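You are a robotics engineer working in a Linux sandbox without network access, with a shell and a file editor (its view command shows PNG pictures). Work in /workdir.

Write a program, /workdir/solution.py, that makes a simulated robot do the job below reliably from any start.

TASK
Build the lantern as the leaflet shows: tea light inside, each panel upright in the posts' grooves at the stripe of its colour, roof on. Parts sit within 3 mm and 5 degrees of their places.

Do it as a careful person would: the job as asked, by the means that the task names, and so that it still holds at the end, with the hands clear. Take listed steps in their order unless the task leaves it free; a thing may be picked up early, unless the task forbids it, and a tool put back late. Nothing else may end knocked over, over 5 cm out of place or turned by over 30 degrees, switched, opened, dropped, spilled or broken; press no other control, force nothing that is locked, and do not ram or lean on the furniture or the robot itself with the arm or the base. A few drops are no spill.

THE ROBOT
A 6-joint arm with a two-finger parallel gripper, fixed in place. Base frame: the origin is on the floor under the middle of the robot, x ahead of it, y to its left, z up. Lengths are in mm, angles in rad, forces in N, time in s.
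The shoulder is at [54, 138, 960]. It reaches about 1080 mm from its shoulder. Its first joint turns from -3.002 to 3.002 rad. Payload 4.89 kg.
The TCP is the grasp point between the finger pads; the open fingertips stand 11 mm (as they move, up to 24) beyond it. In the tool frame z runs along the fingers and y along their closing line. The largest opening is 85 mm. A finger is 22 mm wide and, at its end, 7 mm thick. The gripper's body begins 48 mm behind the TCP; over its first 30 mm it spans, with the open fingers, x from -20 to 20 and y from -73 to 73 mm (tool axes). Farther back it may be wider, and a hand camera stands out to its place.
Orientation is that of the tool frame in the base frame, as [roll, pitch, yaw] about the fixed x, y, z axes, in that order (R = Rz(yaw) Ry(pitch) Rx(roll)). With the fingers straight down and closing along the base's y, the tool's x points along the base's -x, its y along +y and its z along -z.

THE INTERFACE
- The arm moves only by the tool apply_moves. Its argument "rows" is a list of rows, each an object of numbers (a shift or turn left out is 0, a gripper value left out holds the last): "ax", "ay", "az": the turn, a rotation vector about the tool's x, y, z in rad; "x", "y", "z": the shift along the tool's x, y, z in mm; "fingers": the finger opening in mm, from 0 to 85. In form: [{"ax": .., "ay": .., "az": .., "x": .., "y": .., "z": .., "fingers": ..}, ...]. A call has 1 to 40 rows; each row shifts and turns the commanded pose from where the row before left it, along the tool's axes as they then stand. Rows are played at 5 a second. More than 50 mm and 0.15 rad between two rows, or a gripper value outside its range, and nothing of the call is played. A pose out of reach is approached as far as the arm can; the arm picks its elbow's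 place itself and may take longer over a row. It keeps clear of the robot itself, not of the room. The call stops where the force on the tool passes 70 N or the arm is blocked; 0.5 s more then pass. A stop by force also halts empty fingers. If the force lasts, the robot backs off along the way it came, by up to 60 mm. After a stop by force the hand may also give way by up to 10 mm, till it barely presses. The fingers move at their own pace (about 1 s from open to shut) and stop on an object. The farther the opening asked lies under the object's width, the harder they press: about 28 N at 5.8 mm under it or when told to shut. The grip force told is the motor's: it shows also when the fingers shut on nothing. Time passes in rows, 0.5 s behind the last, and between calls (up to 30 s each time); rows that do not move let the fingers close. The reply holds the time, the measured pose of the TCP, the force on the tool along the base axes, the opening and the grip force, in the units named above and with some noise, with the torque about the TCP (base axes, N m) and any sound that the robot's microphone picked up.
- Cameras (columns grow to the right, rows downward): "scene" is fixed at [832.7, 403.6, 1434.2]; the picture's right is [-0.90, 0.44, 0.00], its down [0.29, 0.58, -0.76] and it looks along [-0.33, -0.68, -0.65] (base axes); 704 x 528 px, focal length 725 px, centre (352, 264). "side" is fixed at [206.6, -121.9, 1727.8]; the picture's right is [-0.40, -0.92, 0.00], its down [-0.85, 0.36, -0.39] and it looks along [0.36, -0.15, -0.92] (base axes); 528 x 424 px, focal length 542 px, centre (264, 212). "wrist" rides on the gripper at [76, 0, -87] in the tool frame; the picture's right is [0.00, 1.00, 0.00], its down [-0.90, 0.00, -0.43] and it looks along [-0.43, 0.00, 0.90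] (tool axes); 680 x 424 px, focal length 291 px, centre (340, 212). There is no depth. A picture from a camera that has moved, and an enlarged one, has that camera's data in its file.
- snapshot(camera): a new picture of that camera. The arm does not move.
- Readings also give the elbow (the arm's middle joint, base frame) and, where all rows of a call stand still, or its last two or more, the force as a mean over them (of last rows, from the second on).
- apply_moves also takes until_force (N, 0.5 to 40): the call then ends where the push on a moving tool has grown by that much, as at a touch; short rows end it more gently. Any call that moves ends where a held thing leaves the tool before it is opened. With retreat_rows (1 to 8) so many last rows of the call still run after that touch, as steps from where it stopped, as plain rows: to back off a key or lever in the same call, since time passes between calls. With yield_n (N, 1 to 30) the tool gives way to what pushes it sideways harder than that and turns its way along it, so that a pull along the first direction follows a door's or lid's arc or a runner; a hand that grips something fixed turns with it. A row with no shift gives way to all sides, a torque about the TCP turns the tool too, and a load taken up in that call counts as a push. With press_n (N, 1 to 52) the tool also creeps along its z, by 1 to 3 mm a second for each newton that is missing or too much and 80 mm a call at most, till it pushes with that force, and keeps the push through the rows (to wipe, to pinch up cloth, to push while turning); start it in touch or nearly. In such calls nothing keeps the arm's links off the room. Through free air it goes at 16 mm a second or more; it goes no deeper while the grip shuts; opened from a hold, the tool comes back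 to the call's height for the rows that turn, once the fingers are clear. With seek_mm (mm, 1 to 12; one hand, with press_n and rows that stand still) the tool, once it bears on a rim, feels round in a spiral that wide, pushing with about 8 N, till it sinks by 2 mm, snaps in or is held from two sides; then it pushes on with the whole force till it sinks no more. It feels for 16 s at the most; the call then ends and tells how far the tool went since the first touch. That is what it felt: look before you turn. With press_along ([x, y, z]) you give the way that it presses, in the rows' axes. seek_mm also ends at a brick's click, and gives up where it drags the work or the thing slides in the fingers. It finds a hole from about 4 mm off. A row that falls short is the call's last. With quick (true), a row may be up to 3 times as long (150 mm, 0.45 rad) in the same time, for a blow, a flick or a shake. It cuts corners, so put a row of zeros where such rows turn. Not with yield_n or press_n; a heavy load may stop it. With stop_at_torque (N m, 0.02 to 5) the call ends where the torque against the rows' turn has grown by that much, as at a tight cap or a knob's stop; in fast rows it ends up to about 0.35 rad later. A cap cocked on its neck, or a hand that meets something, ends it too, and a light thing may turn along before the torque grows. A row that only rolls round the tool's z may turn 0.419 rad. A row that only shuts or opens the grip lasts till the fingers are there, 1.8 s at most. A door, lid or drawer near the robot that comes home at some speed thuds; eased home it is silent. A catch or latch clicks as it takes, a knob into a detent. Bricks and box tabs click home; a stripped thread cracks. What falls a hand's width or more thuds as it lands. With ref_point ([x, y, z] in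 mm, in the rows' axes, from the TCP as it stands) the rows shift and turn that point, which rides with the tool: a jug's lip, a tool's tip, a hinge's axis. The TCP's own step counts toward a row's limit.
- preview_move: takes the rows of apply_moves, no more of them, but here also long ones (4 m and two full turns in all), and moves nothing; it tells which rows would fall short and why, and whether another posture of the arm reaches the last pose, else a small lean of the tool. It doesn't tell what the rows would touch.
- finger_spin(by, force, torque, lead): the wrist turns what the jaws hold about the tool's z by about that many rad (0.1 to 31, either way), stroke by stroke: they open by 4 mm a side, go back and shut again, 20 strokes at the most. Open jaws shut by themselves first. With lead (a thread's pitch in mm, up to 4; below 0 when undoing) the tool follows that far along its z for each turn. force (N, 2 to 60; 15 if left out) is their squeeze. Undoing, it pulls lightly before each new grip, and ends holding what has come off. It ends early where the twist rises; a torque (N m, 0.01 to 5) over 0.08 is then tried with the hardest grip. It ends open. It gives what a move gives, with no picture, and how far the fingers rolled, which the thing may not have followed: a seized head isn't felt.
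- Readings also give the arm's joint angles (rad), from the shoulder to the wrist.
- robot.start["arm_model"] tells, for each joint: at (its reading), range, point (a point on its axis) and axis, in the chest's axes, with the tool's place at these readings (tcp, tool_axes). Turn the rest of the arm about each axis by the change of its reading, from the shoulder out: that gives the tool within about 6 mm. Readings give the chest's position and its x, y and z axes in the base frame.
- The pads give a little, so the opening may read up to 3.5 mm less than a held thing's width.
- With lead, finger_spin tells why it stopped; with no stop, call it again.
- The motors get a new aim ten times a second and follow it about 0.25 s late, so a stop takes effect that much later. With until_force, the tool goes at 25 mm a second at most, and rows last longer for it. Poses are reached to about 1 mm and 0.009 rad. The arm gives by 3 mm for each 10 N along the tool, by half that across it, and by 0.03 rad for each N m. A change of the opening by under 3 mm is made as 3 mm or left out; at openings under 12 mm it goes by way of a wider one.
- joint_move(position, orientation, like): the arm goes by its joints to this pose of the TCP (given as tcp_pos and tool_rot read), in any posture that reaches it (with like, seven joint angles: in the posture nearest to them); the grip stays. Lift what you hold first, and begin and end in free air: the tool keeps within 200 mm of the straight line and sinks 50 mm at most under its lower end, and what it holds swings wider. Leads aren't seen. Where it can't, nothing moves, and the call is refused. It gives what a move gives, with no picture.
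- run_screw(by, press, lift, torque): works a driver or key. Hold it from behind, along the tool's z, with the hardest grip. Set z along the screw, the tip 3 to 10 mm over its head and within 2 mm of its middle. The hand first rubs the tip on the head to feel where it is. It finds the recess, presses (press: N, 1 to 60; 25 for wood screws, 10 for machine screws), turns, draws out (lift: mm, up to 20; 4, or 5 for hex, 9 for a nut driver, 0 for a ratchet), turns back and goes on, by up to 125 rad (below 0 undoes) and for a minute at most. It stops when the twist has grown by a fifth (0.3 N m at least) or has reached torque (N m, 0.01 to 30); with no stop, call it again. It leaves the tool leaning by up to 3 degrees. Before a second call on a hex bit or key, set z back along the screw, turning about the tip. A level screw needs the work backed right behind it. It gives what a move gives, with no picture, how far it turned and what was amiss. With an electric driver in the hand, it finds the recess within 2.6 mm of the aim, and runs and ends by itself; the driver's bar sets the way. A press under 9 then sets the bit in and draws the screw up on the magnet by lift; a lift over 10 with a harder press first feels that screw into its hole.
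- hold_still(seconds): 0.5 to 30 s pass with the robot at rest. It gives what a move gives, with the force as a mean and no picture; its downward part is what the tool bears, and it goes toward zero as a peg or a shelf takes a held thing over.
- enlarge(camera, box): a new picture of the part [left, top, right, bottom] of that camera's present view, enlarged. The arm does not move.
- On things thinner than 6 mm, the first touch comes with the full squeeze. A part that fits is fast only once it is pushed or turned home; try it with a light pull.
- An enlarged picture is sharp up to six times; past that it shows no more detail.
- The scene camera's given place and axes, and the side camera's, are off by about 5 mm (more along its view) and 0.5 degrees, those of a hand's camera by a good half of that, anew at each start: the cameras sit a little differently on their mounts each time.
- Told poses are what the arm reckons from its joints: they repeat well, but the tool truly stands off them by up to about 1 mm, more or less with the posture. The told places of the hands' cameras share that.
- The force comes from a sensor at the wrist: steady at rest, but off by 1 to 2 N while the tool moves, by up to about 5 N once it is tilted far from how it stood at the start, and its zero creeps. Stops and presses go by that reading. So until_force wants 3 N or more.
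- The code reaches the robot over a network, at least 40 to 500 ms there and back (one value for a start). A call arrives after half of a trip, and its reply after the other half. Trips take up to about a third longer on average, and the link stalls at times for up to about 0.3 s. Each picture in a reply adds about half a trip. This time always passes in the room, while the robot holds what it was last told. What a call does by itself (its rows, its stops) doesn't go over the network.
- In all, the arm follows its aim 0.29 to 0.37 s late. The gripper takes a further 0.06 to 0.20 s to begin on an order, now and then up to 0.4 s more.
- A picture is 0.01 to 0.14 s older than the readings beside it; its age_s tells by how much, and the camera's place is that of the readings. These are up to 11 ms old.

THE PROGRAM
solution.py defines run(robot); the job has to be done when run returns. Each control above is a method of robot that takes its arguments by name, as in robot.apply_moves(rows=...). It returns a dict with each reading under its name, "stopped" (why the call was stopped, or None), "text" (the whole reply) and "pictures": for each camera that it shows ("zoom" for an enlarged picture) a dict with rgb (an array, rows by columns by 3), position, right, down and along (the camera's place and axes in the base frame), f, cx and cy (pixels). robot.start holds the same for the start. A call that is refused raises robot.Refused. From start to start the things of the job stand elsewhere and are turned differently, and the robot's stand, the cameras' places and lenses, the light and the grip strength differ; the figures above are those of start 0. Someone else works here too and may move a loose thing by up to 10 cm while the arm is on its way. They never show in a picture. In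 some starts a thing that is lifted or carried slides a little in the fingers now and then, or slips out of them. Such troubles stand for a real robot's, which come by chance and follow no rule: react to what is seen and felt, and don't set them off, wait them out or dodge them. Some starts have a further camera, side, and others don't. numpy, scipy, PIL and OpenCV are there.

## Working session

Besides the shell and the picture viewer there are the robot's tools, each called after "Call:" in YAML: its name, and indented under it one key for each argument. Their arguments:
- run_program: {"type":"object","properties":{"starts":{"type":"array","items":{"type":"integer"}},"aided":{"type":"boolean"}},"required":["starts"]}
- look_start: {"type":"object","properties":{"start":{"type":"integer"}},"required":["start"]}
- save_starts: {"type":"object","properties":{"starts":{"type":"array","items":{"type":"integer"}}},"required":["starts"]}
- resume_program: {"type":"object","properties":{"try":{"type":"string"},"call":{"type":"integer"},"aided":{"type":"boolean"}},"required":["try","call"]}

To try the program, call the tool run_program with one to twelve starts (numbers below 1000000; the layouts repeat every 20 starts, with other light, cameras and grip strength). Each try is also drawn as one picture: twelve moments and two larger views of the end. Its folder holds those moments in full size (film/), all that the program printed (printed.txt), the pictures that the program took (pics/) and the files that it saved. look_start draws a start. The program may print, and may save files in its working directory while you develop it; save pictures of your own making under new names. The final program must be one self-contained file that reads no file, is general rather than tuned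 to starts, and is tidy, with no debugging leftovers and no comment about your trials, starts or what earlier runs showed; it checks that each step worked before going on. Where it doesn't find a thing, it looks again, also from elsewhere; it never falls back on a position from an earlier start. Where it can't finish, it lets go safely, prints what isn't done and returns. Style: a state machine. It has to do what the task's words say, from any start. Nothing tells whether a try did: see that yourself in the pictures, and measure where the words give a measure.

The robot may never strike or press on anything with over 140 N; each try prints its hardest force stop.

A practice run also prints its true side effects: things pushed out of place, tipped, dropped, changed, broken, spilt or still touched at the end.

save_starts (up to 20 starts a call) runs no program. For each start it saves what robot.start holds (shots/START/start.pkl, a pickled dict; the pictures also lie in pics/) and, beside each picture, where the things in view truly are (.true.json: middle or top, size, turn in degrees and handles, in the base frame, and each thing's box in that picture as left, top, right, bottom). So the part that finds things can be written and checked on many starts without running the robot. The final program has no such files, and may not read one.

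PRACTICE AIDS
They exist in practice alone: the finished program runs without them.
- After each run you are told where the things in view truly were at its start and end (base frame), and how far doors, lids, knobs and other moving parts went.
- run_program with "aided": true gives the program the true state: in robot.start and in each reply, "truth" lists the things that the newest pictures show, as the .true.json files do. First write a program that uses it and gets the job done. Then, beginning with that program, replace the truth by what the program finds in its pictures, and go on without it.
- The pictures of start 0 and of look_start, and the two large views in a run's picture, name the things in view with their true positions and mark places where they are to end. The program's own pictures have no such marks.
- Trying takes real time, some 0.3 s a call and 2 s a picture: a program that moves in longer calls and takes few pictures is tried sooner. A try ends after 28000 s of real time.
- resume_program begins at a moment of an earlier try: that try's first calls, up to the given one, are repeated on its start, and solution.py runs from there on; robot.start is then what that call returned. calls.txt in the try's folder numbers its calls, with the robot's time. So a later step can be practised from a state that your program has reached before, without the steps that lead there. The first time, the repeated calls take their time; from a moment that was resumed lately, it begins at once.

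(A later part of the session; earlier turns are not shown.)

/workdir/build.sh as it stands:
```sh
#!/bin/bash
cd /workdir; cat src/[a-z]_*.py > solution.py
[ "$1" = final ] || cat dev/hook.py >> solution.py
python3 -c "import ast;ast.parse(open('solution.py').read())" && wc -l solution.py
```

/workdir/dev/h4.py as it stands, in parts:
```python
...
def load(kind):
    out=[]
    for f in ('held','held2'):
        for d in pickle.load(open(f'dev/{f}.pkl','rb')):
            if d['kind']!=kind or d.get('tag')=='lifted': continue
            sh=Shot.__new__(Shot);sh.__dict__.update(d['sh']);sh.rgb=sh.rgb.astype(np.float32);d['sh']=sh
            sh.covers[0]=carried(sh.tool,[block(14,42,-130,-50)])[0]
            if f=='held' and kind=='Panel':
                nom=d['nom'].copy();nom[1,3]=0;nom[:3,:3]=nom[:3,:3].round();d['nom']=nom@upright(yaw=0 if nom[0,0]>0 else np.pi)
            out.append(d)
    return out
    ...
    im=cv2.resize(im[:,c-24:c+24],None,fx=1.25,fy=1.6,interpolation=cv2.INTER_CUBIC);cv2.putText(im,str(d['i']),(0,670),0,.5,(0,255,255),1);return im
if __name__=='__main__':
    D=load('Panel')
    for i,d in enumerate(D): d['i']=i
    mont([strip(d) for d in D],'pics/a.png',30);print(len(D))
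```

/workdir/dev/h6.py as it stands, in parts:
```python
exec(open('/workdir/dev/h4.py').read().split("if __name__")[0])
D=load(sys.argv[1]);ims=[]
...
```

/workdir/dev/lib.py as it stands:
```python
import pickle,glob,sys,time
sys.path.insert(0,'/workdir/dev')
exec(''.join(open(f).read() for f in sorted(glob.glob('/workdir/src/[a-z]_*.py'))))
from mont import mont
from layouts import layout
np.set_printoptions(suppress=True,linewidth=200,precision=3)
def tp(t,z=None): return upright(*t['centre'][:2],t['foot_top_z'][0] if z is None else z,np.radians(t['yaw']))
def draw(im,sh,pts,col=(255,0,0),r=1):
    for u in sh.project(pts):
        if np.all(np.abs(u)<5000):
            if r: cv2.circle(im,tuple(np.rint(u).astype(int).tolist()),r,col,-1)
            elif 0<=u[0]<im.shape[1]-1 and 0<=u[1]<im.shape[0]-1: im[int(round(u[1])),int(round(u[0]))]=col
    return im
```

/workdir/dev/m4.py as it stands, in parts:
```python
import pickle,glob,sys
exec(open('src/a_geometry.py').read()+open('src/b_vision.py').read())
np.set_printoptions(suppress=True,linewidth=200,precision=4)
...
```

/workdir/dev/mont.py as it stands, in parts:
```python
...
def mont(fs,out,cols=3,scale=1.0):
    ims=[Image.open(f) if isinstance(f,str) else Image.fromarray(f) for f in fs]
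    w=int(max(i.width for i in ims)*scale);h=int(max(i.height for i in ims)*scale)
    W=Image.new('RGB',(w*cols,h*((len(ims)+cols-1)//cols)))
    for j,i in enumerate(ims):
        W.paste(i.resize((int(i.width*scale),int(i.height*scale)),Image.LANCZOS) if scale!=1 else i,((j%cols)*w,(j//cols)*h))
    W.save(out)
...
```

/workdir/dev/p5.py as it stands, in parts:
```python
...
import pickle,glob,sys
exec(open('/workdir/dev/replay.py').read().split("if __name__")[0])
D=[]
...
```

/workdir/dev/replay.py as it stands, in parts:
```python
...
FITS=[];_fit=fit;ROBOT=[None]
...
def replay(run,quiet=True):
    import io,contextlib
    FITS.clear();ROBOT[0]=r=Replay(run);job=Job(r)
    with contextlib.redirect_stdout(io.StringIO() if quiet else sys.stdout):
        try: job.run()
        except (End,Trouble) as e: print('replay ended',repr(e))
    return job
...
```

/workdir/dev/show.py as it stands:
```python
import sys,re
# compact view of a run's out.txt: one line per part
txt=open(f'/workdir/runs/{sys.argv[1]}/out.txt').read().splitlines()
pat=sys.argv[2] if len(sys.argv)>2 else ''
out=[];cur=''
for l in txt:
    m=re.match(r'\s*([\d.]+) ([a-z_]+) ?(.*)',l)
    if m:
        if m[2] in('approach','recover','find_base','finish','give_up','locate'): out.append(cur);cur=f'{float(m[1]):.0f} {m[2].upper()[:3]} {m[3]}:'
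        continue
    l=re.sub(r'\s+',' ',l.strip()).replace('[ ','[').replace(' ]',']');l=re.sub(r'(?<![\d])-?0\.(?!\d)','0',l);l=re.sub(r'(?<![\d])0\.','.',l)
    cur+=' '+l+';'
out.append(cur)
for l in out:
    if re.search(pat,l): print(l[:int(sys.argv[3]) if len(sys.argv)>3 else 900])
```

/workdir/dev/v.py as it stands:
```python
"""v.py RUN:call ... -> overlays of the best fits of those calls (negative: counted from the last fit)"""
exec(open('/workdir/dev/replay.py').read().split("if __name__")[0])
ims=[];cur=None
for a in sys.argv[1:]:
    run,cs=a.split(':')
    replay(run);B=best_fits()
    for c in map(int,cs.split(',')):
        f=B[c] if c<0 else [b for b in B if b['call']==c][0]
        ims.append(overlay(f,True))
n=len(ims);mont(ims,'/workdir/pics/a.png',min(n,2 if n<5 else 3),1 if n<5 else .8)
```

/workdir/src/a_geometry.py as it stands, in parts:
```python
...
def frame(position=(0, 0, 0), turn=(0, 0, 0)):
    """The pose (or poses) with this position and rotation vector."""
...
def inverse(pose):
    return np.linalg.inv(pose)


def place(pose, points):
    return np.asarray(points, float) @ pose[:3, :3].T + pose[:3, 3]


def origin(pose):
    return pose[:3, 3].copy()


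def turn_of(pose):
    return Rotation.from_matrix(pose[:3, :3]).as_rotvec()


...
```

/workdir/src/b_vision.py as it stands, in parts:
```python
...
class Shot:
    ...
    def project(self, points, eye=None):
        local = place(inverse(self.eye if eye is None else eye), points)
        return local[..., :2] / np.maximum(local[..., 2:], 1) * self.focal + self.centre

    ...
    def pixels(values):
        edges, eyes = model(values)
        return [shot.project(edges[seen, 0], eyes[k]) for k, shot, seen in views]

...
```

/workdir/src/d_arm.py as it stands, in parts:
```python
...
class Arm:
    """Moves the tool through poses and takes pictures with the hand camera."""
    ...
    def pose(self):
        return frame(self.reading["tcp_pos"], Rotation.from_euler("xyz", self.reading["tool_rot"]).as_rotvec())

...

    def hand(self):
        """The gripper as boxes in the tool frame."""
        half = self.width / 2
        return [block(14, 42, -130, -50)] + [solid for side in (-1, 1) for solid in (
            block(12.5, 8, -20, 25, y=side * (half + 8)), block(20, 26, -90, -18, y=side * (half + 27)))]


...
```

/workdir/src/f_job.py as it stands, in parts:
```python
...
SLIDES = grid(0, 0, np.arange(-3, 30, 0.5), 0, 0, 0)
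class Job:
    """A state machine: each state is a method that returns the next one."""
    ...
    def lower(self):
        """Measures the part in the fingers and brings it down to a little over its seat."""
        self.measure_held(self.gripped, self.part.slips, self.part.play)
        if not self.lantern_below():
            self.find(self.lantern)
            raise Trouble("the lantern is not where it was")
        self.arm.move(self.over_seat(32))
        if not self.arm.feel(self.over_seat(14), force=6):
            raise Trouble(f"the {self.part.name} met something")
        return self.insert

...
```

```bash
cd /workdir; tail -12 runs/017_start6/out.txt; python3 dev/show.py 017_start7 '' 300
```

```text
s, np.multiply(play, (0, 1, 0, 1, 0, 0.5)), (1.5, 1, 0.7), pivot=pivot)[1]
            ~~~^^^^^^^^^^^^^^^^^^^^^^^^^^^^^^^^^^^^^^^^^^^^^^^^^^^^^^^^^^^^^^^^^^^^^^^^^^^^^^^^^^^^^^^^^^^
  File "solution.py", line 335, in fit
    unknowns, quality = adjust(views, model, spread, reaches, np.r_[origin(offset), turn_of(offset)])
                        ~~~~~~^^^^^^^^^^^^^^^^^^^^^^^^^^^^^^^^^^^^^^^^^^^^^^^^^^^^^^^^^^^^^^^^^^^^^^^
  File "solution.py", line 308, in adjust
    slopes = np.array([((np.concatenate(pixels(unknowns + nudge)) - now) * normals).sum(1) * 1e3
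             ~~~~~~~~~~~~~~~~~~~~~~~~~~~~~~~~~~~~~~~~~~~~~~~~~~~~~~~~~~~~~~~~~~~~~~~~~~~~~~~~~~~
                       for nudge in nudges]).T[found]
                       ~~~~~~~~~~~~~~~~~~~~~~~^^^^^^^
IndexError: boolean index did not match indexed array along axis 0; size of axis is 0 but size of corresponding boolean axis is 85


0 FIN : FOUND holder .79 [652. -68. 735.] -108; H .81 [.2 -1.4];
36 APP tea light: FOUND tea light .91 [225. -320. 735.] 0; #26 part .86 [-1.5 .6 0] [0 0 0]; w 36.8 21.5; #32 held .81 [.6 -1.4 1.2] [0 -22. 0]; L 1.0 [-.1 -.1]; slide .79 -.3; L .94 [-.2 0]; in [-.7 -.5 2.9] [2. 1. -1.] [-.2, .3, .0]; #42 check .84 [-.3 .2 -.6] [0 0 0];
66 APP post: H .7 [.1 -.2]; #45 part .96 [0 0 0] [3. 0 1571.]; w 18.1 21.7; #51 held .83 [-.1 -1.5 1.1] [-6. 5. 2.]; L .96 [.6 .4]; slide .85 -.0; L .94 [-.6 -.1]; in [0 -.3 -1.] [2. 1. 0] [-.2, -.2, .7]; #61 check .88 [0 0 -.2] [1. -1. -1.];
95 APP post: H .73 [.1 -.1]; #64 part .99 [0 0 0] [1. 2. -2.]; w 18.1 22.4; #70 held .79 [.2 -1.3 18.6] [-9. 4. 5.] SLID; L .96 [.8 -.1]; slide .89 .0; L .92 [-.6 -.1]; in [0 .1 -.7] [4. -1. -4.] [-.4, .1, .2]; #80 check .9 [0 0 -.3] [1. 1. 11.];
123 APP post: H .71 [.1 .5]; #83 part .94 [.1 0 0] [5. -2. 3140.]; w 18.1 21.8; #89 held .8 [-.3 -1.4 1.1] [-6. 3. 1.]; L .9 [-.2 -.3]; slide .9 .0; L .92 [-.3 -.2]; in [0 .1 -.3] [-2. -1. -2.] [.0, -.2, -.1]; #99 check .96 [.1 0 -.4] [-1. -1. -3.];
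151 APP post: H .87 [.3 .1]; #102 part .98 [0 0 0] [0 1. -2.]; w 18.1 21.6; #108 held .94 [.3 -1.4 .7] [-6. -1. 2.]; L .88 [.6 0]; slide .92 -.0; L .87 [0 .5]; [115] STOP stopped in row 4: touch [-.1, .5, .7] 18.1; insert: the post does not go in;
177 REC post: #117 held .92 [.3 -1.4 .7] [-3. -3. 2.]; L .88 [.2 -.6]; slide .88 -.0; L .89 [-.2 .7]; in [-.8 .9 -.1] [3. 2. 2.] [.1, .7, .0]; #127 check .87 [-.1 0 -.3] [-3. -9. -2.];
191 APP yellow panel: H .88 [-1. .3]; #130 part .87 [0 0 0] [2. 0 -2.]; w 2.7 16.4; #136 held .54 [-1.9 1.5 24.4] [-1. -2. 4.] SLID; L .9 [.7 -1.3]; s, np.multiply(play, (0, 1, 0, 1, 0, .5)), (1.5, 1, .7), pivot=pivot)[1]; ~~~^^^^^^^^^^^^^^^^^^^^^^^^^^^^^^^^^^^^^^^^^^^^^^^^^^^^^^^^^^^^^^^^^^^^^^^^^^
```

```bash
cd /workdir; python3 - <<'E'
p='src/b_vision.py';s=open(p).read()
s=s.replace('''        slopes = np.array([((np.concatenate(pixels(unknowns + nudge)) - now) * normals).sum(1) * 1e3
                           for nudge in nudges]).T[found]
''','''        slopes = [((np.concatenate(pixels(unknowns + nudge)) - now) * normals).sum(1) * 1e3 for nudge in nudges]
        slopes = np.reshape(slopes, (len(free), len(found))).T[found]
''')
open(p,'w').write(s)
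p='src/d_arm.py';s=open(p).read()
s=s.replace('''    def hand(self):''','''    def align(self, seen, gripped):
        """Corrects the camera's mount by a held part, which lies centred and square between the pads.

        Returns the part's pose in the tool frame as the corrected camera sees it.
        """
        error = seen @ inverse(gripped)
        correction = frame(origin(error) * (0, -0.6, 0), turn_of(error) * (-0.6, 0, -0.6))
        self.mount = inverse(self.lens) @ correction @ self.lens @ self.mount
        return correction @ seen

    def hand(self):''')
open(p,'w').write(s)
p='src/f_job.py';s=open(p).read()
s=s.replace('''self.part.slips, self.part.play)
''','''self.part.slips, self.part.play)
        if isinstance(self.part, Post):
            self.held = self.arm.align(self.held, self.gripped)
''')
open(p,'w').write(s)
E
./build.sh
```

```text
1256 solution.py
```

Call:
run_program:
  starts: [6,7,12]

```text
start 6: the program ran to its end; ended at 383 s after 284 calls; force stops 0; side effects: none; picture: runs/018_start6/film.png
truly, at the start (base frame, mm): lantern base middle [508.0, -362.0, 747.0], turned 123.0 degrees; grooved post middle [763.0, -65.0, 806.0], turned -168.0 degrees; grooved post middle [785.0, -163.0, 806.0], turned -168.0 degrees; grooved post middle [774.0, -114.0, 806.0], turned 12.0 degrees; grooved post middle [796.0, -212.0, 806.0], turned -78.0 degrees; heart panel middle [687.0, -137.0, 798.0], turned -168.0 degrees; tree panel middle [704.0, -215.0, 798.0], turned -168.0 degrees; star panel middle [678.0, -98.0, 798.0], turned -168.0 degrees; house panel middle [696.0, -176.0, 798.0], turned -168.0 degrees; battery tea light middle [365.0, -475.0, 753.0], turned -107.0 degrees; lantern roof middle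 [488.0, -607.0, 761.0], turned -140.0 degrees; parts holder middle [720.0, -152.0, 748.0], turned -168.0 degrees
truly, at the end (base frame, mm): lantern base middle [507.0, -361.0, 747.0], turned 123.0 degrees; grooved post middle [570.0, -374.0, 806.0], turned 123.0 degrees; grooved post middle [521.0, -299.0, 806.0], turned -147.0 degrees; grooved post middle [494.0, -423.0, 806.0], turned 33.0 degrees; grooved post middle [445.0, -348.0, 806.0], turned -57.0 degrees; heart panel middle [546.0, -336.0, 814.0], turned 123.0 degrees; tree panel middle [483.0, -324.0, 814.0], turned -147.0 degrees; star panel middle [470.0, -386.0, 814.0], turned 123.0 degrees; house panel middle [532.0, -398.0, 814.0], turned -147.0 degrees; battery tea light middle [507.0, -361.0, 771.0], turned -103.0 degrees; lantern roof middle [507.0, -360.0, 887.0], turned -147.0 degrees; parts holder middle [720.0, -150.0, 748.0], turned -168.0 degrees; lantern leaflet middle [835.0, -533.0, 868.0], turned -137.0 degrees
The lantern is built.

start 7: the program ran to its end; ended at 394 s after 251 calls; force stops 0; side effects: none; picture: runs/018_start7/film.png
truly, at the start (base frame, mm): lantern base middle [448.0, -190.0, 747.0], turned -150.0 degrees; grooved post middle [599.0, 14.0, 806.0], turned -108.0 degrees; grooved post middle [694.0, -17.0, 806.0], turned -108.0 degrees; grooved post middle [646.0, -2.0, 806.0], turned 72.0 degrees; grooved post middle [741.0, -33.0, 806.0], turned -18.0 degrees; heart panel middle [622.0, -88.0, 798.0], turned -108.0 degrees; tree panel middle [698.0, -113.0, 798.0], turned -108.0 degrees; star panel middle [584.0, -76.0, 798.0], turned -108.0 degrees; house panel middle [660.0, -101.0, 798.0], turned -108.0 degrees; battery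 tea light middle [224.0, -317.0, 753.0], turned 1.0 degrees; lantern roof middle [433.0, -442.0, 761.0], turned 20.0 degrees; parts holder middle [651.0, -68.0, 748.0], turned -108.0 degrees; lantern leaflet middle [674.0, -530.0, 868.0], turned -129.0 degrees; brass thumb nut middle [866.0, -53.0, 758.0], turned -135.0 degrees; upper tier middle [817.0, 53.0, 747.0], turned -135.0 degrees; pincushion top middle [707.0, 120.0, 754.0], turned 45.0 degrees
truly, at the end (base frame, mm): lantern base middle [450.0, -191.0, 747.0], turned -151.0 degrees; grooved post middle [511.0, -208.0, 806.0], turned 119.0 degrees; grooved post middle [467.0, -129.0, 806.0], turned -151.0 degrees; grooved post middle [432.0, -252.0, 806.0], turned 29.0 degrees; grooved post middle [389.0, -173.0, 806.0], turned -61.0 degrees; heart panel middle [428.0, -151.0, 814.0], turned 29.0 degrees; tree panel middle [411.0, -212.0, 814.0], turned -61.0 degrees; star panel middle [472.0, -229.0, 814.0], turned 29.0 degrees; house panel middle [489.0, -169.0, 814.0], turned -61.0 degrees; battery tea light middle [449.0, -191.0, 771.0], turned 58.0 degrees; lantern roof middle [451.0, -190.0, 887.0], turned 29.0 degrees; parts holder middle [653.0, -68.0, 748.0], turned -108.0 degrees
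The lantern is built.

start 12: the program ran to its end; ended at 320 s after 214 calls; force stops 0; side effects: luminary house is still touched; picture: runs/018_start12/film.png
truly, at the start (base frame, mm): lantern base middle [634.0, -380.0, 747.0], turned 168.0 degrees; grooved post middle [776.0, -102.0, 806.0], turned -138.0 degrees; grooved post middle [843.0, -176.0, 806.0], turned -138.0 degrees; grooved post middle [810.0, -139.0, 806.0], turned 42.0 degrees; grooved post middle [876.0, -214.0, 806.0], turned -48.0 degrees; heart panel middle [744.0, -201.0, 798.0], turned -138.0 degrees; tree panel middle [797.0, -261.0, 798.0], turned -138.0 degrees; star panel middle [718.0, -171.0, 798.0], turned -138.0 degrees; house panel middle [771.0, -231.0, 798.0], turned -138.0 degrees; battery tea light middle [445.0, -418.0, 753.0], turned 80.0 degrees; lantern roof middle [665.0, -658.0, 761.0], turned -154.0 degrees; parts holder middle [781.0, -198.0, 748.0], turned -138.0 degrees; pink long strip middle [397.0, -571.0, 744.0], turned -134.0 degrees; teal short strip middle [452.0, -602.0, 744.0], turned -136.0 degrees; orange strip middle [296.0, -503.0, 744.0], turned -134.0 degrees
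truly, at the end (base frame, mm): lantern base middle [635.0, -366.0, 747.0], turned -180.0 degrees; grooved post middle [680.0, -321.0, 806.0], turned -180.0 degrees; grooved post middle [590.0, -321.0, 806.0], turned -90.0 degrees; grooved post middle [680.0, -411.0, 806.0], turned 90.0 degrees; grooved post middle [590.0, -411.0, 806.0], turned 0.0 degrees; heart panel middle [744.0, -201.0, 798.0], turned -138.0 degrees; tree panel middle [797.0, -261.0, 798.0], turned -138.0 degrees; star panel middle [635.0, -411.0, 814.0], turned -180.0 degrees; house panel middle [682.0, -371.0, 1010.0], turned 90.0 degrees; battery tea light middle [635.0, -366.0, 771.0], turned 108.0 degrees; lantern roof middle [665.0, -658.0, 761.0], turned -154.0 degrees; parts holder middle [780.0, -198.0, 748.0], turned -138.0 degrees; lantern leaflet middle [982.0, -435.0, 868.0], turned -126.0 degrees; teal short strip middle [452.0, -602.0, 744.0], turned -136.0 degrees
Not done: pink panel, blue panel, green panel, roof
```

```bash
cd /workdir; python3 dev/show.py 018_start6 'panel|roof|REC' 400;echo; python3 dev/show.py 018_start7 '' 330;echo; python3 dev/show.py 018_start12 'panel|REC' 400
```

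```text
106 REC post: #80 held .86 [-1.1 .2 .7] [-1. 1. 2.]; L .91 [.3 .1]; slide .79 -.0; L .87 [-.1 -.1]; in [0 .3 0] [4. 1. -4.] [.7, -.2, .4]; #90 check .96 [0 0 -.6] [3. 2. -5.];
170 APP yellow panel: H .72 [0 -.3]; #131 part .79 [-.4 0 0] [-6. 0 0]; w 2.8 35.2; #137 held .77 [.9 .3 35.3] [0 -90. 3.] SLID; L .87 [.1 -.3]; slide .55 29.1 SLID; L .91 [-.2 .3]; [146] STOP stopped in row 17: touch [.4, .5, -.3] 2.8; insert: the yellow panel does not go in;
198 REC yellow panel: #148 held .83 [-1. .3 5.] [0 14. -1.] SLID; L .9 [.1 -.1]; slide .73 -.2; L .9 [0 0]; [155] STOP stopped in row 12: touch [.3, .2, .2] 2.8; insert: the yellow panel does not enter;
208 REC yellow panel: #157 held .7 [-1.8 0 17.9] [-1. -40. 3.] SLID; L .9 [0 0]; slide .6 30.4 SLID; L .88 [-.3 .2]; MOVED-IN-HAND; insert: the yellow panel does not enter;
219 REC yellow panel: #167 held .75 [-1. .2 4.3] [0 14. 1.] SLID; L .86 [.2 -.2]; slide .66 -.2; L .9 [.2 -.1]; in [-.7 .6 0] [2. 9. -1.] [2.2, -1.7, .9]; #179 check .77 [.2 .2 1.4] [-1. 2. -1.];
238 APP blue panel: H .81 [.3 0]; #182 part .77 [-.3 0 0] [0 0 1.]; w 2.8 35.8; #188 held .8 [-1.4 0 .8] [-1. 16. 4.]; L .85 [.9 .4]; slide .77 -.0; L .85 [0 -.1]; MOVED-IN-HAND; insert: the blue panel does not enter;
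261 REC blue panel: #198 held .79 [-.8 0 .7] [-1. 7. 5.]; L .85 [-.1 .2]; slide .83 -.1; L .86 [0 -.3]; MOVED-IN-HAND; insert: the blue panel does not enter;
271 REC blue panel: #208 held .93 [-.2 0 .6] [-1. -1. 4.]; L .83 [.2 -.2]; slide .91 .2; L .81 [-.3 .2]; in [-.1 -.4 -.4] [-2. -3. -1.] [.1, .5, -.6]; #220 check .53 [0 0 -.5] [0 0 0];
290 APP pink panel: H .81 [-.4 1.3]; #223 part .78 [-.3 .1 0] [1. 0 2.]; w 2.8 35.4; #229 held .82 [.5 .2 .5] [0 -3. -1.]; L .79 [-.8 .4]; slide .84 .1; L .79 [-.1 -.1]; in [-.4 -.8 -.6] [-2. 3. 2.] [.2, .2, .9]; #241 check .75 [0 -.1 -2.] [0 0 0];
322 APP green panel: H .93 [.2 .1]; #244 part .86 [-.6 -.1 0] [1. 0 2.]; w 2.8 35.1; #250 held .84 [.2 0 .9] [-4. 0 3.]; L .78 [.7 -.4]; slide .7 .2; L .76 [-.1 -.1]; in [-.2 .3 -1.1] [2. 2. 3.] [.1, .6, 1.0]; #262 check .6 [0 .1 .4] [0 1. 0];
354 APP roof: FOUND roof .94 [487. -607. 735.] 39; #267 part .99 [.5 -.6 0] [0 0 0]; w 24.1 40.9; #273 held .88 [-.3 -.1 -.8] [-1. -2. 2.]; L .61 [.1 .1]; slide .89 .0; L .9 [-.8 .2]; in [-.4 -.1 -.4] [1. 3. -1.] [.3, .3, -.3]; #283 check .99 [.3 -.5 -1.4] [0 0 0];


0 FIN : FOUND holder .79 [652. -68. 735.] -108; H .82 [.2 -1.2];
37 APP tea light: FOUND tea light .95 [225. -320. 735.] 0; #26 part .9 [-1.3 .6 0] [0 0 0]; w 37.2 21.5; #32 held .9 [.6 -1.4 1.2] [0 -22. 0]; L .99 [-.2 -.3]; slide .77 -.3; L .99 [.1 .1]; in [-.5 .2 2.7] [2. 2. -3.] [-.5, -.4, .3]; #42 check .83 [-.1 .6 -.5] [0 0 0];
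66 APP post: H .74 [.1 -.1]; #45 part .97 [0 0 0] [2. 0 1570.]; w 18.1 21.9; #51 held .86 [.1 -1.4 1.1] [-5. 3. 2.]; L .95 [.2 .4]; slide .56 1.2; L .93 [-.4 0]; in [-.4 .2 -.9] [1. 1. -1.] [.2, .4, -.1]; #61 check .8 [0 .1 -.4] [-2. 0 0];
95 APP post: H .79 [.4 .7]; #64 part .96 [.1 0 0] [2. 0 1.]; w 18.1 21.7; #70 held .84 [.1 -.5 1.2] [2. 3. -3.]; L .91 [1. -.1]; slide .83 -.0; L .9 [.3 .2]; in [0 .2 -.2] [1. 3. -2.] [-.6, .0, .3]; #80 check .9 [-.1 0 -.4] [1. -2. -3.];
123 APP post: H .75 [0 .7]; #83 part .95 [.1 0 0] [1. -2. 3141.]; w 18.1 21.9; #89 held .76 [-.1 -.2 1.1] [0 3. 1.]; L .91 [-.3 -.1]; slide .88 .0; L .92 [-.2 .2]; in [-.4 .3 -.2] [-2. 2. 2.] [-.2, .3, .1]; #99 check .97 [.1 0 -.1] [2. 0 0];
150 APP post: H .89 [.2 .3]; #102 part .98 [0 0 0] [0 1. -1.]; w 18.1 21.5; #108 held .89 [.1 0 2.] [0 -2. 1.]; L .92 [.4 -1.6]; slide .87 .0; L .89 [.3 .2]; [115] STOP stopped in row 4: touch [-.2, -.1, .6] 18.1; insert: the post does not go in;
176 REC post: #117 held .91 [.2 0 1.9] [2. -3. 0]; L .91 [-.1 -.5]; slide .88 .0; L .84 [-.2 .1]; [124] STOP stopped in row 4: touch [.2, .1, .4] 18.1; insert: the post does not go in;
187 REC post: #126 held .9 [.2 0 1.8] [2. -3. 0]; L .87 [.1 -.3]; slide .87 .0; L .86 [.2 .4]; [133] STOP stopped in row 4: touch [.0, .5, .6] 18.1; insert: the post does not go in;
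198 REC post: #135 held .9 [.2 0 1.7] [1. -4. -1.]; L .86 [-.1 -.6]; slide .89 -.0; L .83 [0 .7]; in [-.7 .1 -.2] [-1. 2. 3.] [-.4, .6, .2]; #145 check .89 [-.1 0 -.1] [-3. -11. -1.];
212 APP yellow panel: H .88 [.3 -1.5]; #148 part .86 [0 -.1 0] [3. 0 -4.]; w 2.7 17.1; #154 held .9 [.4 -.3 3.2] [-2. -4. 2.] SLID; L .91 [-.8 1.2]; slide .88 -.2; L .9 [0 .3]; in [-.4 .2 0] [0 5. 0] [.0, .1, .1]; #166 check .95 [0 0 -.6] [0 0 0];
250 APP blue panel: H .72 [.8 -.8]; #169 part .81 [0 0 0] [4. 0 -5.]; w 2.7 17.2; #175 held .8 [.5 -.2 6.5] [0 -4. -4.] SLID; L .74 [2.7 -.7]; slide .86 .0; L .81 [-.2 .1]; in [.3 .4 -1.2] [1. 0 0] [-.2, -.4, .5]; #187 check .62 [0 0 -1.2] [0 0 0];
287 APP pink panel: H .82 [.5 .4]; #190 part .81 [.2 0 0] [6. 0 0]; w 3.1 16.8; #196 held .92 [.2 .1 1.2] [-5. 2. -3.]; L .79 [-2.3 .7]; slide .91 -.2; L .8 [.1 .1]; in [.1 .1 -.4] [-1. 1. -2.] [.8, .7, .4]; #208 check .62 [0 0 -1.] [0 0 0];
324 APP green panel: H .64 [.4 -.3]; #211 part .89 [.3 0 0] [7. 0 1.]; w 2.7 16.7; #217 held .81 [.6 0 1.2] [1. 0 -4.]; L .74 [2.2 -.7]; slide .84 -.1; L .73 [-.5 -.1]; in [.6 -.1 .5] [2. -2. 2.] [-.9, -.3, .7]; #229 check .88 [0 0 -.7] [0 0 0];
362 APP roof: FOUND roof .95 [435. -442. 735.] 20; #234 part .99 [-1.3 -1.3 0] [0 0 0]; w 23.9 21.4; #240 held .9 [1.2 0 -.2] [-1. -1. -3.]; L .66 [.1 -.3]; slide .89 -.0; L .74 [.5 .3]; in [0 -.5 -.5] [3. 3. -2.] [-.1, .0, -.4]; #250 check 1.0 [-.9 -1. -1.5] [0 0 -2.];
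392 FIN : The lantern is built.;

175 APP yellow panel: H .64 [-.3 -.5]; #121 part .92 [-.1 -.2 0] [-4. 0 3.]; w 2.9 15.9; #127 held .9 [-.5 0 1.] [-3. -1. 1.]; L .77 [-.1 .1]; slide .82 -.1; L .77 [-.1 -.1]; in [-.5 -.1 -.5] [1. 2. 1.] [.2, -.5, .9]; #139 check .92 [0 0 -.1] [0 0 0];
212 APP blue panel: H .71 [.4 .5]; #142 part .77 [-.5 -.1 0] [-2. 0 3.]; w 2.9 15.8; #148 held .91 [.4 -.1 1.1] [-2. -2. 4.]; L .67 [.8 -.3]; slide .85 .0; L .68 [.1 .1]; [157] STOP stopped in row 22: touch [-.2, .1, -1.8] 2.9; insert: the blue panel does not go in;
245 REC blue panel: #159 held .78 [-3.1 -.2 12.1] [0 -272. 7.] SLID; L .17 [0 0]; [161] KEY heard thud; FOUND lantern .64 [632. -369. 735.] 89; lower: the lantern is not where it was;
251 REC blue panel: #165 held .88 [.4 0 1.8] [-2. -20. 5.]; L .77 [-.1 -.5]; slide .71 -.0; L .75 [.3 -.1]; [172] STOP stopped in row 12: touch [1.1, -.5, .4] 2.9; insert: the blue panel does not enter;
266 REC blue panel: #174 held .87 [-2. -.1 .5] [-3. 113. 6.]; L .75 [-.1 -.1]; slide .83 .1; L .72 [.1 .1]; [181] STOP stopped in row 11: touch [.3, -.3, -.4] 2.9; insert: the blue panel does not enter;
277 REC blue panel: #183 held .93 [-3. -.1 -1.6] [-3. 243. 6.]; L .74 [.2 .1]; slide .93 -.0; L .71 [-.1 -.1]; [192] STOP stopped in row 22: touch [.1, .2, -1.8] 2.9; insert: the blue panel does not go in;
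294 REC blue panel: #194 held .72 [.4 .2 37.6] [-2. 59. 3.] SLID; L .74 [3.7 2.7]; slide .64 2.0; L .71 [.1 .2]; MOVED-IN-HAND; insert: the blue panel does not enter;
306 REC blue panel: #204 held .8 [-1. .2 -6.7] [-2. 244. 0] SLID; L .73 [.3 -.2]; slide .68 -.0; L .75 [-.4 0]; MOVED-IN-HAND; insert: the blue panel does not enter;
318 GIV blue panel: Not done: pink panel, blue panel, green panel, roof;
```

View /workdir/runs/018_start6/film.png

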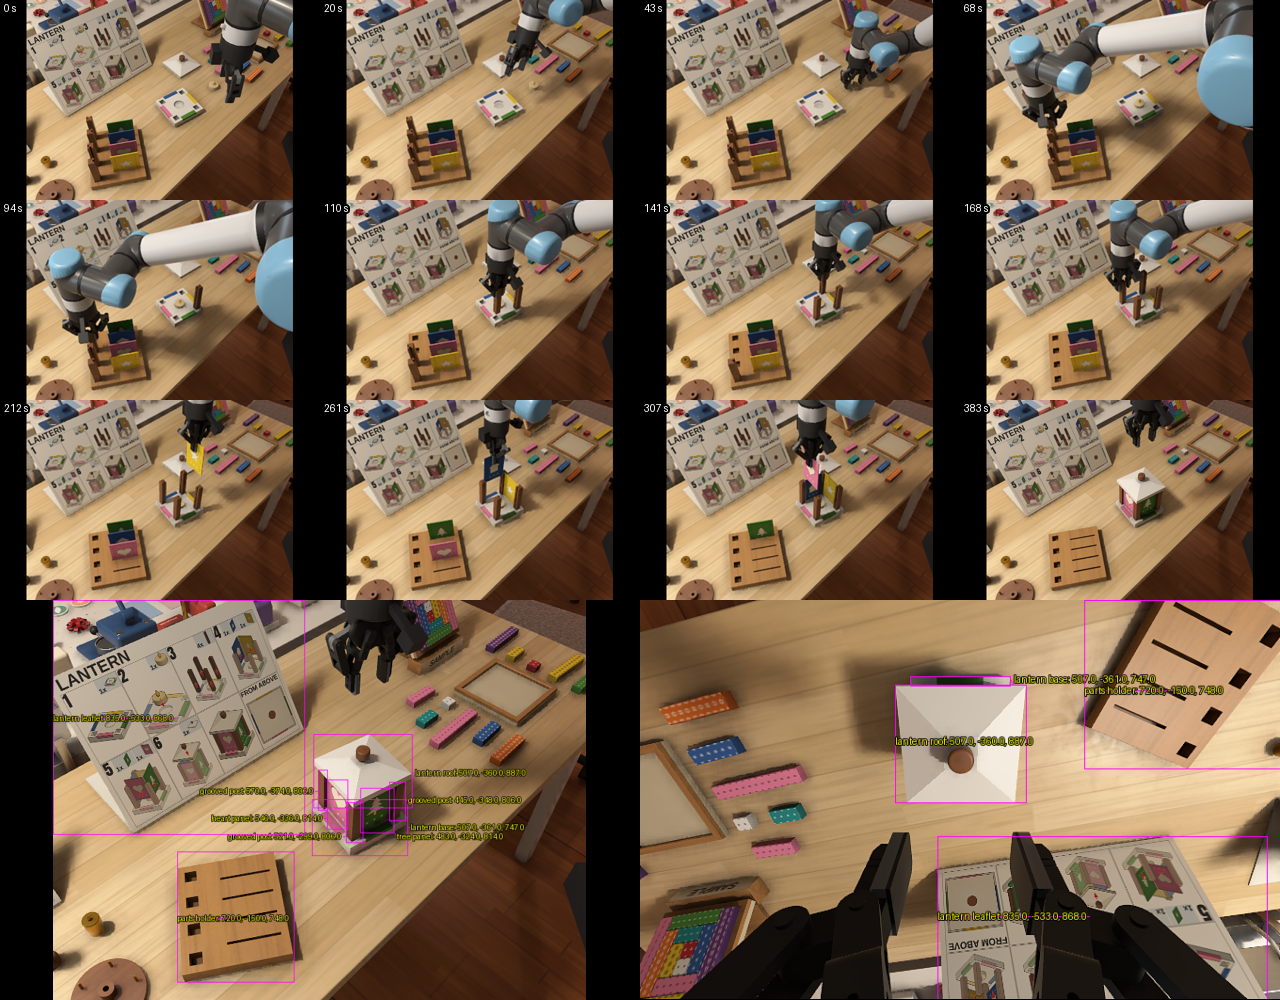

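```bash
cd /workdir; cat > dev/h3.py <<'E'
"""adds the held-part pictures of runs (made with the present call sequence) to dev/held3.pkl"""
exec(open('/workdir/dev/replay.py').read().split("if __name__")[0])
import os
D=pickle.load(open('dev/held3.pkl','rb')) if os.path.exists('dev/held3.pkl') else []
_mh=Job.measure_held
def mh(s,guess,slips,play):
    try: return _mh(s,guess,slips,play)
    finally:
        sh=[f for f in FITS if f['pivot'] is not None][-1]['shots'][0]
        if isinstance(s.part,Panel): D.append(dict(run=run,n=ROBOT[0].n,low=slips is SLIDES,kind=type(s.part).__name__,colour=s.part.colour,nom=s.gripped,held=s.held,sh={k:(v.astype(np.float16) if k=='rgb' else v) for k,v in sh.__dict__.items() if k not in('chroma','colours')}))
Job.measure_held=mh
for run in sys.argv[1:]: replay(run)
pickle.dump(D,open('dev/held3.pkl','wb'));print(len(D))
E
python3 dev/h3.py 018_start6 018_start7 018_start12; sed -i "s/for f in ('held','held2'):/for f in ('held','held2','held3'):/" dev/h4.py
cat > dev/h7.py <<'E'
exec(open('/workdir/dev/h4.py').read().split("if __name__")[0])
D=load('Panel');ims=[]
for i in map(int,sys.argv[1:]):
    d=D[i];sh=d['sh'];im=(255*(sh.rgb/255)**.7).astype(np.uint8);c=int(sh.project(place(sh.tool,(40,0,20)))[0])
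    for u in sh.project(place(sh.tool@d['held'],[(40.5,0,0),(40.5,0,109),(-40.5,0,109)])): cv2.line(im,(c+14,int(round(u[1]))),(c+30,int(round(u[1]))),(255,0,0),1)
    for u in sh.project(place(sh.tool@d['nom'],[(40.5,0,0),(40.5,0,109),(-40.5,0,109)])): cv2.line(im,(c-14,int(round(u[1]))),(c-30,int(round(u[1]))),(0,255,255),1)
    im=cv2.resize(im[:,c-54:c+54],None,fx=2,fy=2,interpolation=cv2.INTER_CUBIC);cv2.putText(im,'%d #%d'%(i,d['n']),(0,16),0,.6,(0,255,0),2);ims.append(im)
mont(ims,'pics/a.png',6);print(len(D))
E
python3 dev/h7.py 51 52 53 55 57 59
```

```text
41
99
```

View /workdir/pics/a.png

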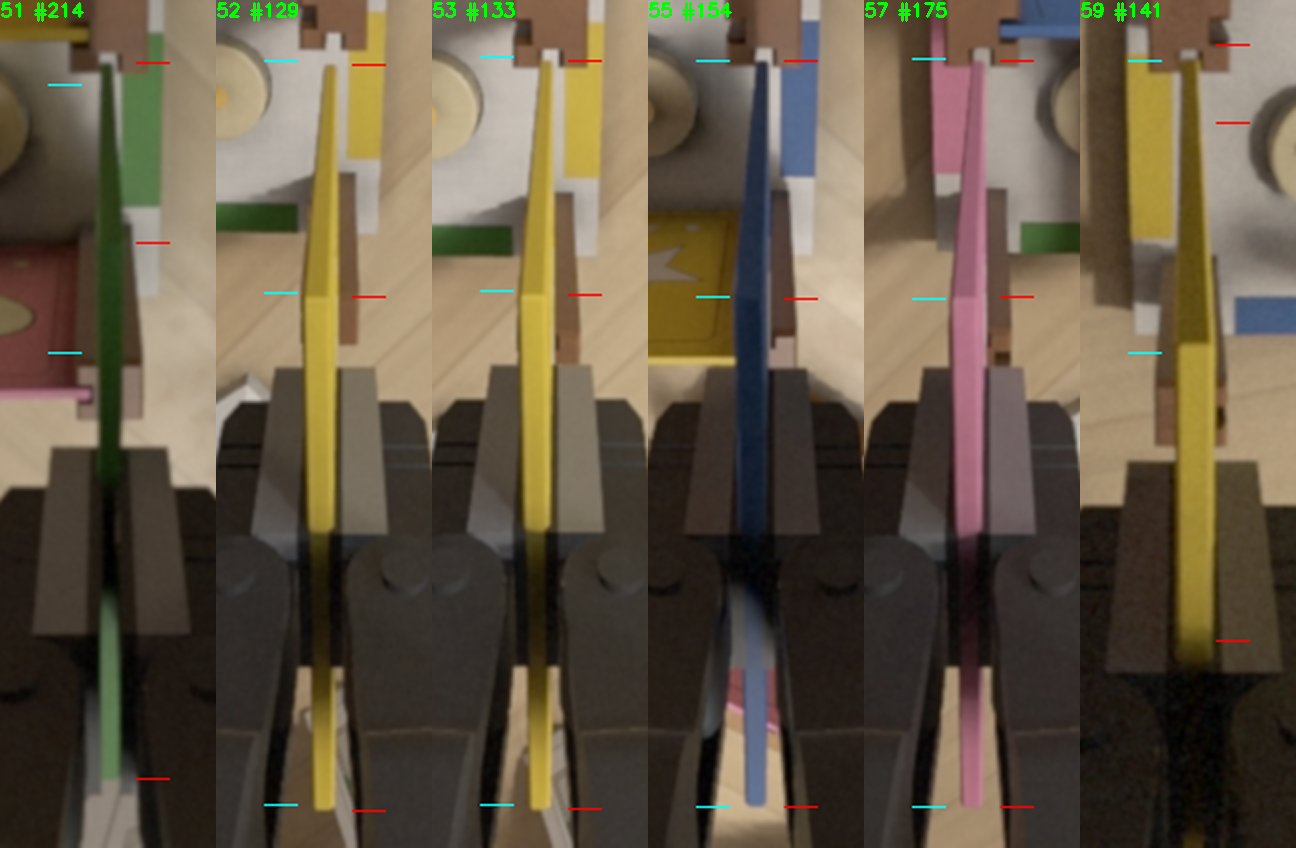

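```bash
cd /workdir; cat > dev/j1.py <<'E'
"""prints, for a range of calls, the held part's pose in the seat's frame"""
exec(open('/workdir/dev/replay.py').read().split("if __name__")[0])
lo,hi=map(int,sys.argv[2:4]);J=[None];out=[]
_p=Arm.play;_i=Job.__init__
def init(s,r): _i(s,r);J[0]=s
def play(s,rows,**o):
    want=s.aim.copy();r=_p(s,rows,**o);j=J[0];n=ROBOT[0].n
    if lo<=n<=hi and j.held is not None:
        S=inverse(j.lantern.pose@j.seat);d=S@s.pose@j.held;w=S@want@j.held
        out.append(f"{n} rows {len(rows)} want {origin(w).round(1)} got {origin(d).round(1)} {(turn_of(d)*1000).round()} F {(S[:3,:3]@s.reading['force']).round(1)} T {(S[:3,:3]@s.reading['ft_torque']).round(2)} {(s.reading['stopped'] or '')[:150]}")
    return r
Arm.play=play;Job.__init__=init
replay(sys.argv[1]);print('\n'.join(out))
E
python3 dev/j1.py 018_start12 150 160; python3 dev/j1.py 018_start12 186 193;python3 dev/j1.py 018_start7 112 143 | grep -v 'rows 1[0-9]'
```

```text
150 rows 2 want [ -0.1   0.  142. ] got [ -0.1   0.2 142.1] [2. 3. 3.] F [-0.3 -0.5  0.3] T [ 0.08 -0.03 -0.02] 
151 rows 4 want [  0.1   0.1 124. ] got [ -0.2   0.1 123.9] [1. 5. 3.] F [ 0.1 -0.1  0.2] T [ 0.02  0.04 -0.01] 
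154 rows 3 want [ -1.8   0.  118. ] got [ -1.4  -0.3 118.1] [ -1. 102.  -0.] F [ 0.3 -0.8  0.3] T [0.13 0.02 0.  ] 
155 rows 11 want [-0.  0. 98.] got [-0.2  0.5 98.3] [2. 1. 1.] F [ 0.5 -0.7  0.3] T [0.12 0.08 0.  ] 
157 rows 25 want [-0.1 -0.1 -0.5] got [ 0.3  0.4 19.8] [4. 1. 2.] F [ 0.1  0.2 -1.8] T [0.02 0.01 0.03] stopped in row 22: the force on the tool changed by as much as was asked; the commanded pose now lies on the row's line, as far along as the tool got
158 rows 6 want [ -0.1  -0.1 145. ] got [ -0.6  -0.4 146.7] [-9.  1.  1.] F [-0.2 -0.6 -4.3] T [-0.06 -0.04 -0.03] 
186 rows 4 want [  0.   0. 124.] got [  0.6   0.  124.3] [ 2. -0.  2.] F [ 0.5 -0.6  0.3] T [ 0.08  0.06 -0.01] 
189 rows 3 want [ -1.8   0.  118.1] got [ -1.   -0.1 118.2] [ 0. 99.  1.] F [ 0.1 -0.8  0.2] T [ 0.12 -0.02 -0.07] 
190 rows 11 want [-0. -0. 98.] got [-0.6  0.5 97.8] [-1.  2. -0.] F [ 0.2 -0.8  0.3] T [ 0.16  0.01 -0.03] 
192 rows 25 want [-0.   0.  -0.5] got [-0.3  0.3 20.9] [ 1.  2. -1.] F [ 0.2 -0.1 -1.8] T [ 0.12 -0.02 -0.01] stopped in row 22: the force on the tool changed by as much as was asked; the commanded pose now lies on the row's line, as far along as the tool got
193 rows 6 want [ -0.  -0. 145.] got [ -0.7   0.7 147. ] [-1.  2. -0.] F [ 0.1 -0.6  0.1] T [ 0.1   0.02 -0.04] 
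114 rows 2 want [-0.  0. 20.] got [ 0.2 -0.5 20.2] [-0.  2.  2.] F [ 0.2 -0.  -0.1] T [-0.01  0.03  0.01] 
115 rows 6 want [ 0.  -0.  -0.5] got [-1.1 -0.  15. ] [-0.  2.  2.] F [0.  0.2 0.6] T [-0.03  0.06  0.02] stopped in row 4: the force on the tool changed by as much as was asked; the commanded pose now lies on the row's line, as far along as the tool got
116 rows 7 want [ -0.1  -0.1 161. ] got [  1.    0.  161.1] [-0.  2.  2.] F [ 0.   0.2 -0.9] T [-0.05  0.01 -0.02] 
119 rows 4 want [ 0. -0. 48.] got [ 0.5  0.3 47.6] [1. 1. 3.] F [ 0.5  0.1 -0.3] T [-0.    0.07  0.01] 
120 rows 4 want [-0.  0. 30.] got [ 0.1  0.1 29.6] [1. 1. 3.] F [-0.  -0.2  0.1] T [0.02 0.02 0.02] 
123 rows 2 want [ 0.  -0.1 20. ] got [ 1.1 -0.3 19.9] [1. 1. 2.] F [-0.1  0.  -0.1] T [-0.01 -0.    0.02] 
124 rows 6 want [-0.  -0.  -0.5] got [-0.   0.1 15. ] [1. 1. 2.] F [-0.  -0.2  0.4] T [-0.01  0.05  0.02] stopped in row 4: the force on the tool changed by as much as was asked; the commanded pose now lies on the row's line, as far along as the tool got
125 rows 7 want [  0.  -0. 161.] got [  0.2   0.2 161.2] [ 1.  1. -7.] F [ 0.3 -0.3 -0.7] T [0.03 0.04 0.  ] 
128 rows 4 want [-0.  0. 48.] got [ 0.4  0.  47.7] [ 1.  1. -5.] F [ 0.2 -0.1 -0.2] T [0.01 0.03 0.03] 
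129 rows 4 want [ 0.  0. 30.] got [ 0.2 -0.2 29.8] [ 1.  1. -5.] F [0.1 0.2 0.2] T [-0.01  0.    0.03] 
132 rows 3 want [-0.  0. 20.] got [ 0.5 -0.3 19.7] [ 1.  1. -6.] F [ 0.2 -0.   0.2] T [-0.01  0.04  0.03] 
133 rows 6 want [-0.  -0.  -0.5] got [ 0.2 -0.3 14.9] [ 1.  1. -6.] F [ 0.4 -0.2  0.6] T [0.04 0.08 0.03] stopped in row 4: the force on the tool changed by as much as was asked; the commanded pose now lies on the row's line, as far along as the tool got
134 rows 7 want [  0.  -0. 161.] got [  0.8   0.3 161.7] [-1. -7.  3.] F [ 0.5  0.2 -0.5] T [-0.04  0.08  0.  ] 
137 rows 4 want [ 0.1  0.  48. ] got [ 1.   0.3 48.1] [-1. -6.  5.] F [0.4 0.2 0. ] T [-0.05  0.05  0.02] 
138 rows 4 want [-0. -0. 30.] got [ 0.7  0.4 30.1] [-1. -6.  5.] F [ 0.1 -0.   0.2] T [0.01 0.03 0.03] 
141 rows 3 want [-0. -0. 20.] got [ 0.9  0.1 20.1] [-1. -6.  3.] F [0.2 0.1 0.1] T [-0.03  0.03  0.02] 
142 rows 6 want [ 0.  -0.1 -0.5] got [-0.7  0.1 -0.2] [-1.  2.  3.] F [0.7 0.  0.2] T [-0.03 -0.06  0.01] 
143 rows 2 want [-0.1 -0.  -0.5] got [-0.5  0.1 -0.2] [-1.  0.  3.] F [-0.  -0.2  0.2] T [0.02 0.01 0.01] 
```

```bash
cd /workdir; python3 dev/v.py 018_start12:154,156,160,191
```

```text
Traceback (most recent call last):
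  File "/workdir/dev/v.py", line 8, in <module>
    f=B[c] if c<0 else [b for b in B if b['call']==c][0]
                       ~~~~~~~~~~~~~~~~~~~~~~~~~~~~~~^^^
IndexError: list index out of range
```

```bash
cd /workdir; ls runs/018_start12/pics | grep png | sed -n '60,200p' | tr '\n' ' '; ls runs/018_start12/film; python3 dev/show.py 018_start12 'post' 330;  python3 dev/v.py 018_start12:153,156,160,188
```

```text
169_wrist.png 170_zoom.png 177_zoom.png 178_zoom.png 182_zoom.png 183_zoom.png 186_zoom.png 190_zoom.png 191_zoom.png 193_wrist.png 194_zoom.png 196_zoom.png 197_zoom.png 201_zoom.png 202_zoom.png 206_zoom.png 207_zoom.png 210_zoom.png 211_zoom.png 216_zoom.png 217_zoom.png 220_zoom.png 221_zoom.png 225_zoom.png 228_zoom.png 229_zoom.png 232_zoom.png 233_zoom.png 237_zoom.png 239_zoom.png 240_zoom.png 243_zoom.png 244_zoom.png 247_zoom.png 249_wrist.png 00_0s.png
01_15s.png
02_43s.png
03_59s.png
04_80s.png
05_104s.png
06_123s.png
07_156s.png
08_186s.png
09_220s.png
10_272s.png
11_320s.png
64 APP post: H .64 [-.2 .1]; #45 part .87 [0 0 0] [1. -2. 1568.]; w 18.1 20.6; #51 held .77 [-.9 .2 1.2] [5. 0 -2.]; L .91 [.4 .5]; slide .91 .0; L .9 [-.2 -.6]; in [0 .3 -.5] [2. 1. 1.] [.3, -.2, -.4]; #61 check .98 [0 0 -.6] [2. -1. -2.];
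92 APP post: H .62 [.2 .2]; #64 part .82 [0 0 0] [2. 2. -2.]; w 18.1 20.9; #70 held .85 [-1.1 .1 .9] [1. 1. -1.]; L .87 [0 .6]; slide .87 -.0; L .83 [-.2 -.1]; in [0 .1 -.2] [1. 1. -2.] [.2, .0, .1]; #80 check .98 [0 0 -.8] [0 4. -4.];
119 APP post: H .69 [-.3 .5]; #83 part .89 [0 0 0] [5. -2. 3141.]; w 18.1 20.5; #89 held .81 [-1.2 .1 .7] [2. -1. -2.]; L .78 [.9 .4]; slide .79 .0; L .77 [-.1 -.4]; in [-.6 .3 .4] [0 1. -2.] [-.1, -1.4, .1]; #99 check .98 [0 0 -.5] [0 -5. -4.];
147 APP post: H .77 [-.2 -.2]; #102 part .94 [0 0 0] [0 5. 1.]; w 18.1 21.2; #108 held .83 [-.8 0 .9] [0 -1. 0]; L .77 [.3 .2]; slide .87 .0; L .74 [-.4 0]; in [.6 .1 -.6] [2. -4. -3.] [-1.5, .3, .6]; #118 check .91 [0 0 -.6] [-3. 4. -4.];
```

View /workdir/pics/a.png

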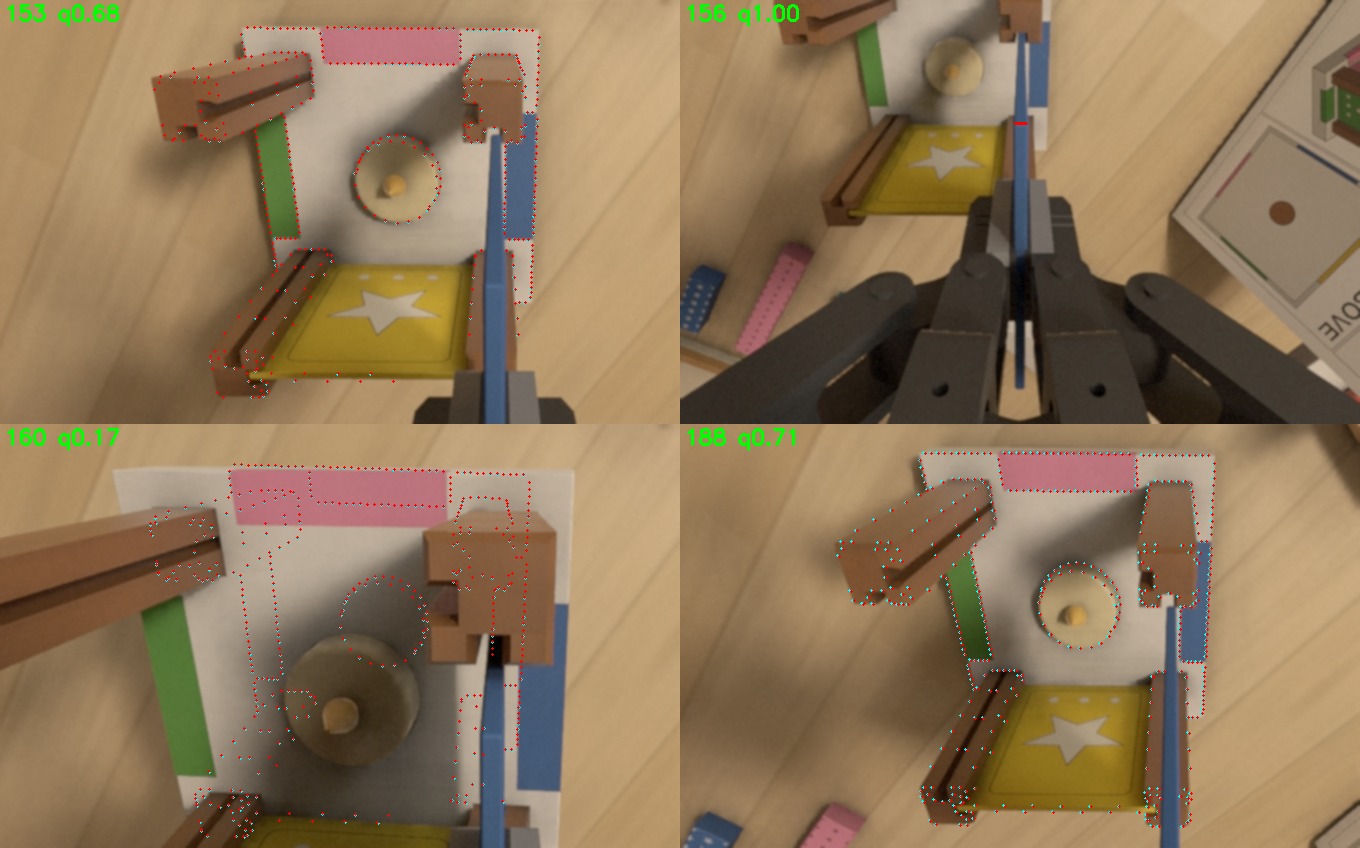

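```bash
cd /workdir; cat > solution.py <<'E'
import numpy as np
def run(robot):
    def show(tag,r): print(tag,r['tcp_pos'],np.round(r['force'],1),np.round(r['ft_torque'],2),r['grip_width'],(r['stopped'] or '')[:30])
    show('s',robot.start)
    r=robot.apply_moves(rows=[{'z':4.0}]*14,until_force=6);show('a',r)
    for k in range(9):
        r=robot.apply_moves(rows=[{'z':4.0},{'x':0},{'x':0},{'x':0}]);show(k,r)
        if abs(r['force'][2])>10: break
    robot.snapshot(camera='scene');robot.snapshot(camera='wrist')
    r=robot.apply_moves(rows=[{'fingers':12},{'x':0},{'x':0},{'x':0}]);show('open',r)
    robot.snapshot(camera='wrist')
E
```

```text
(no output)
```

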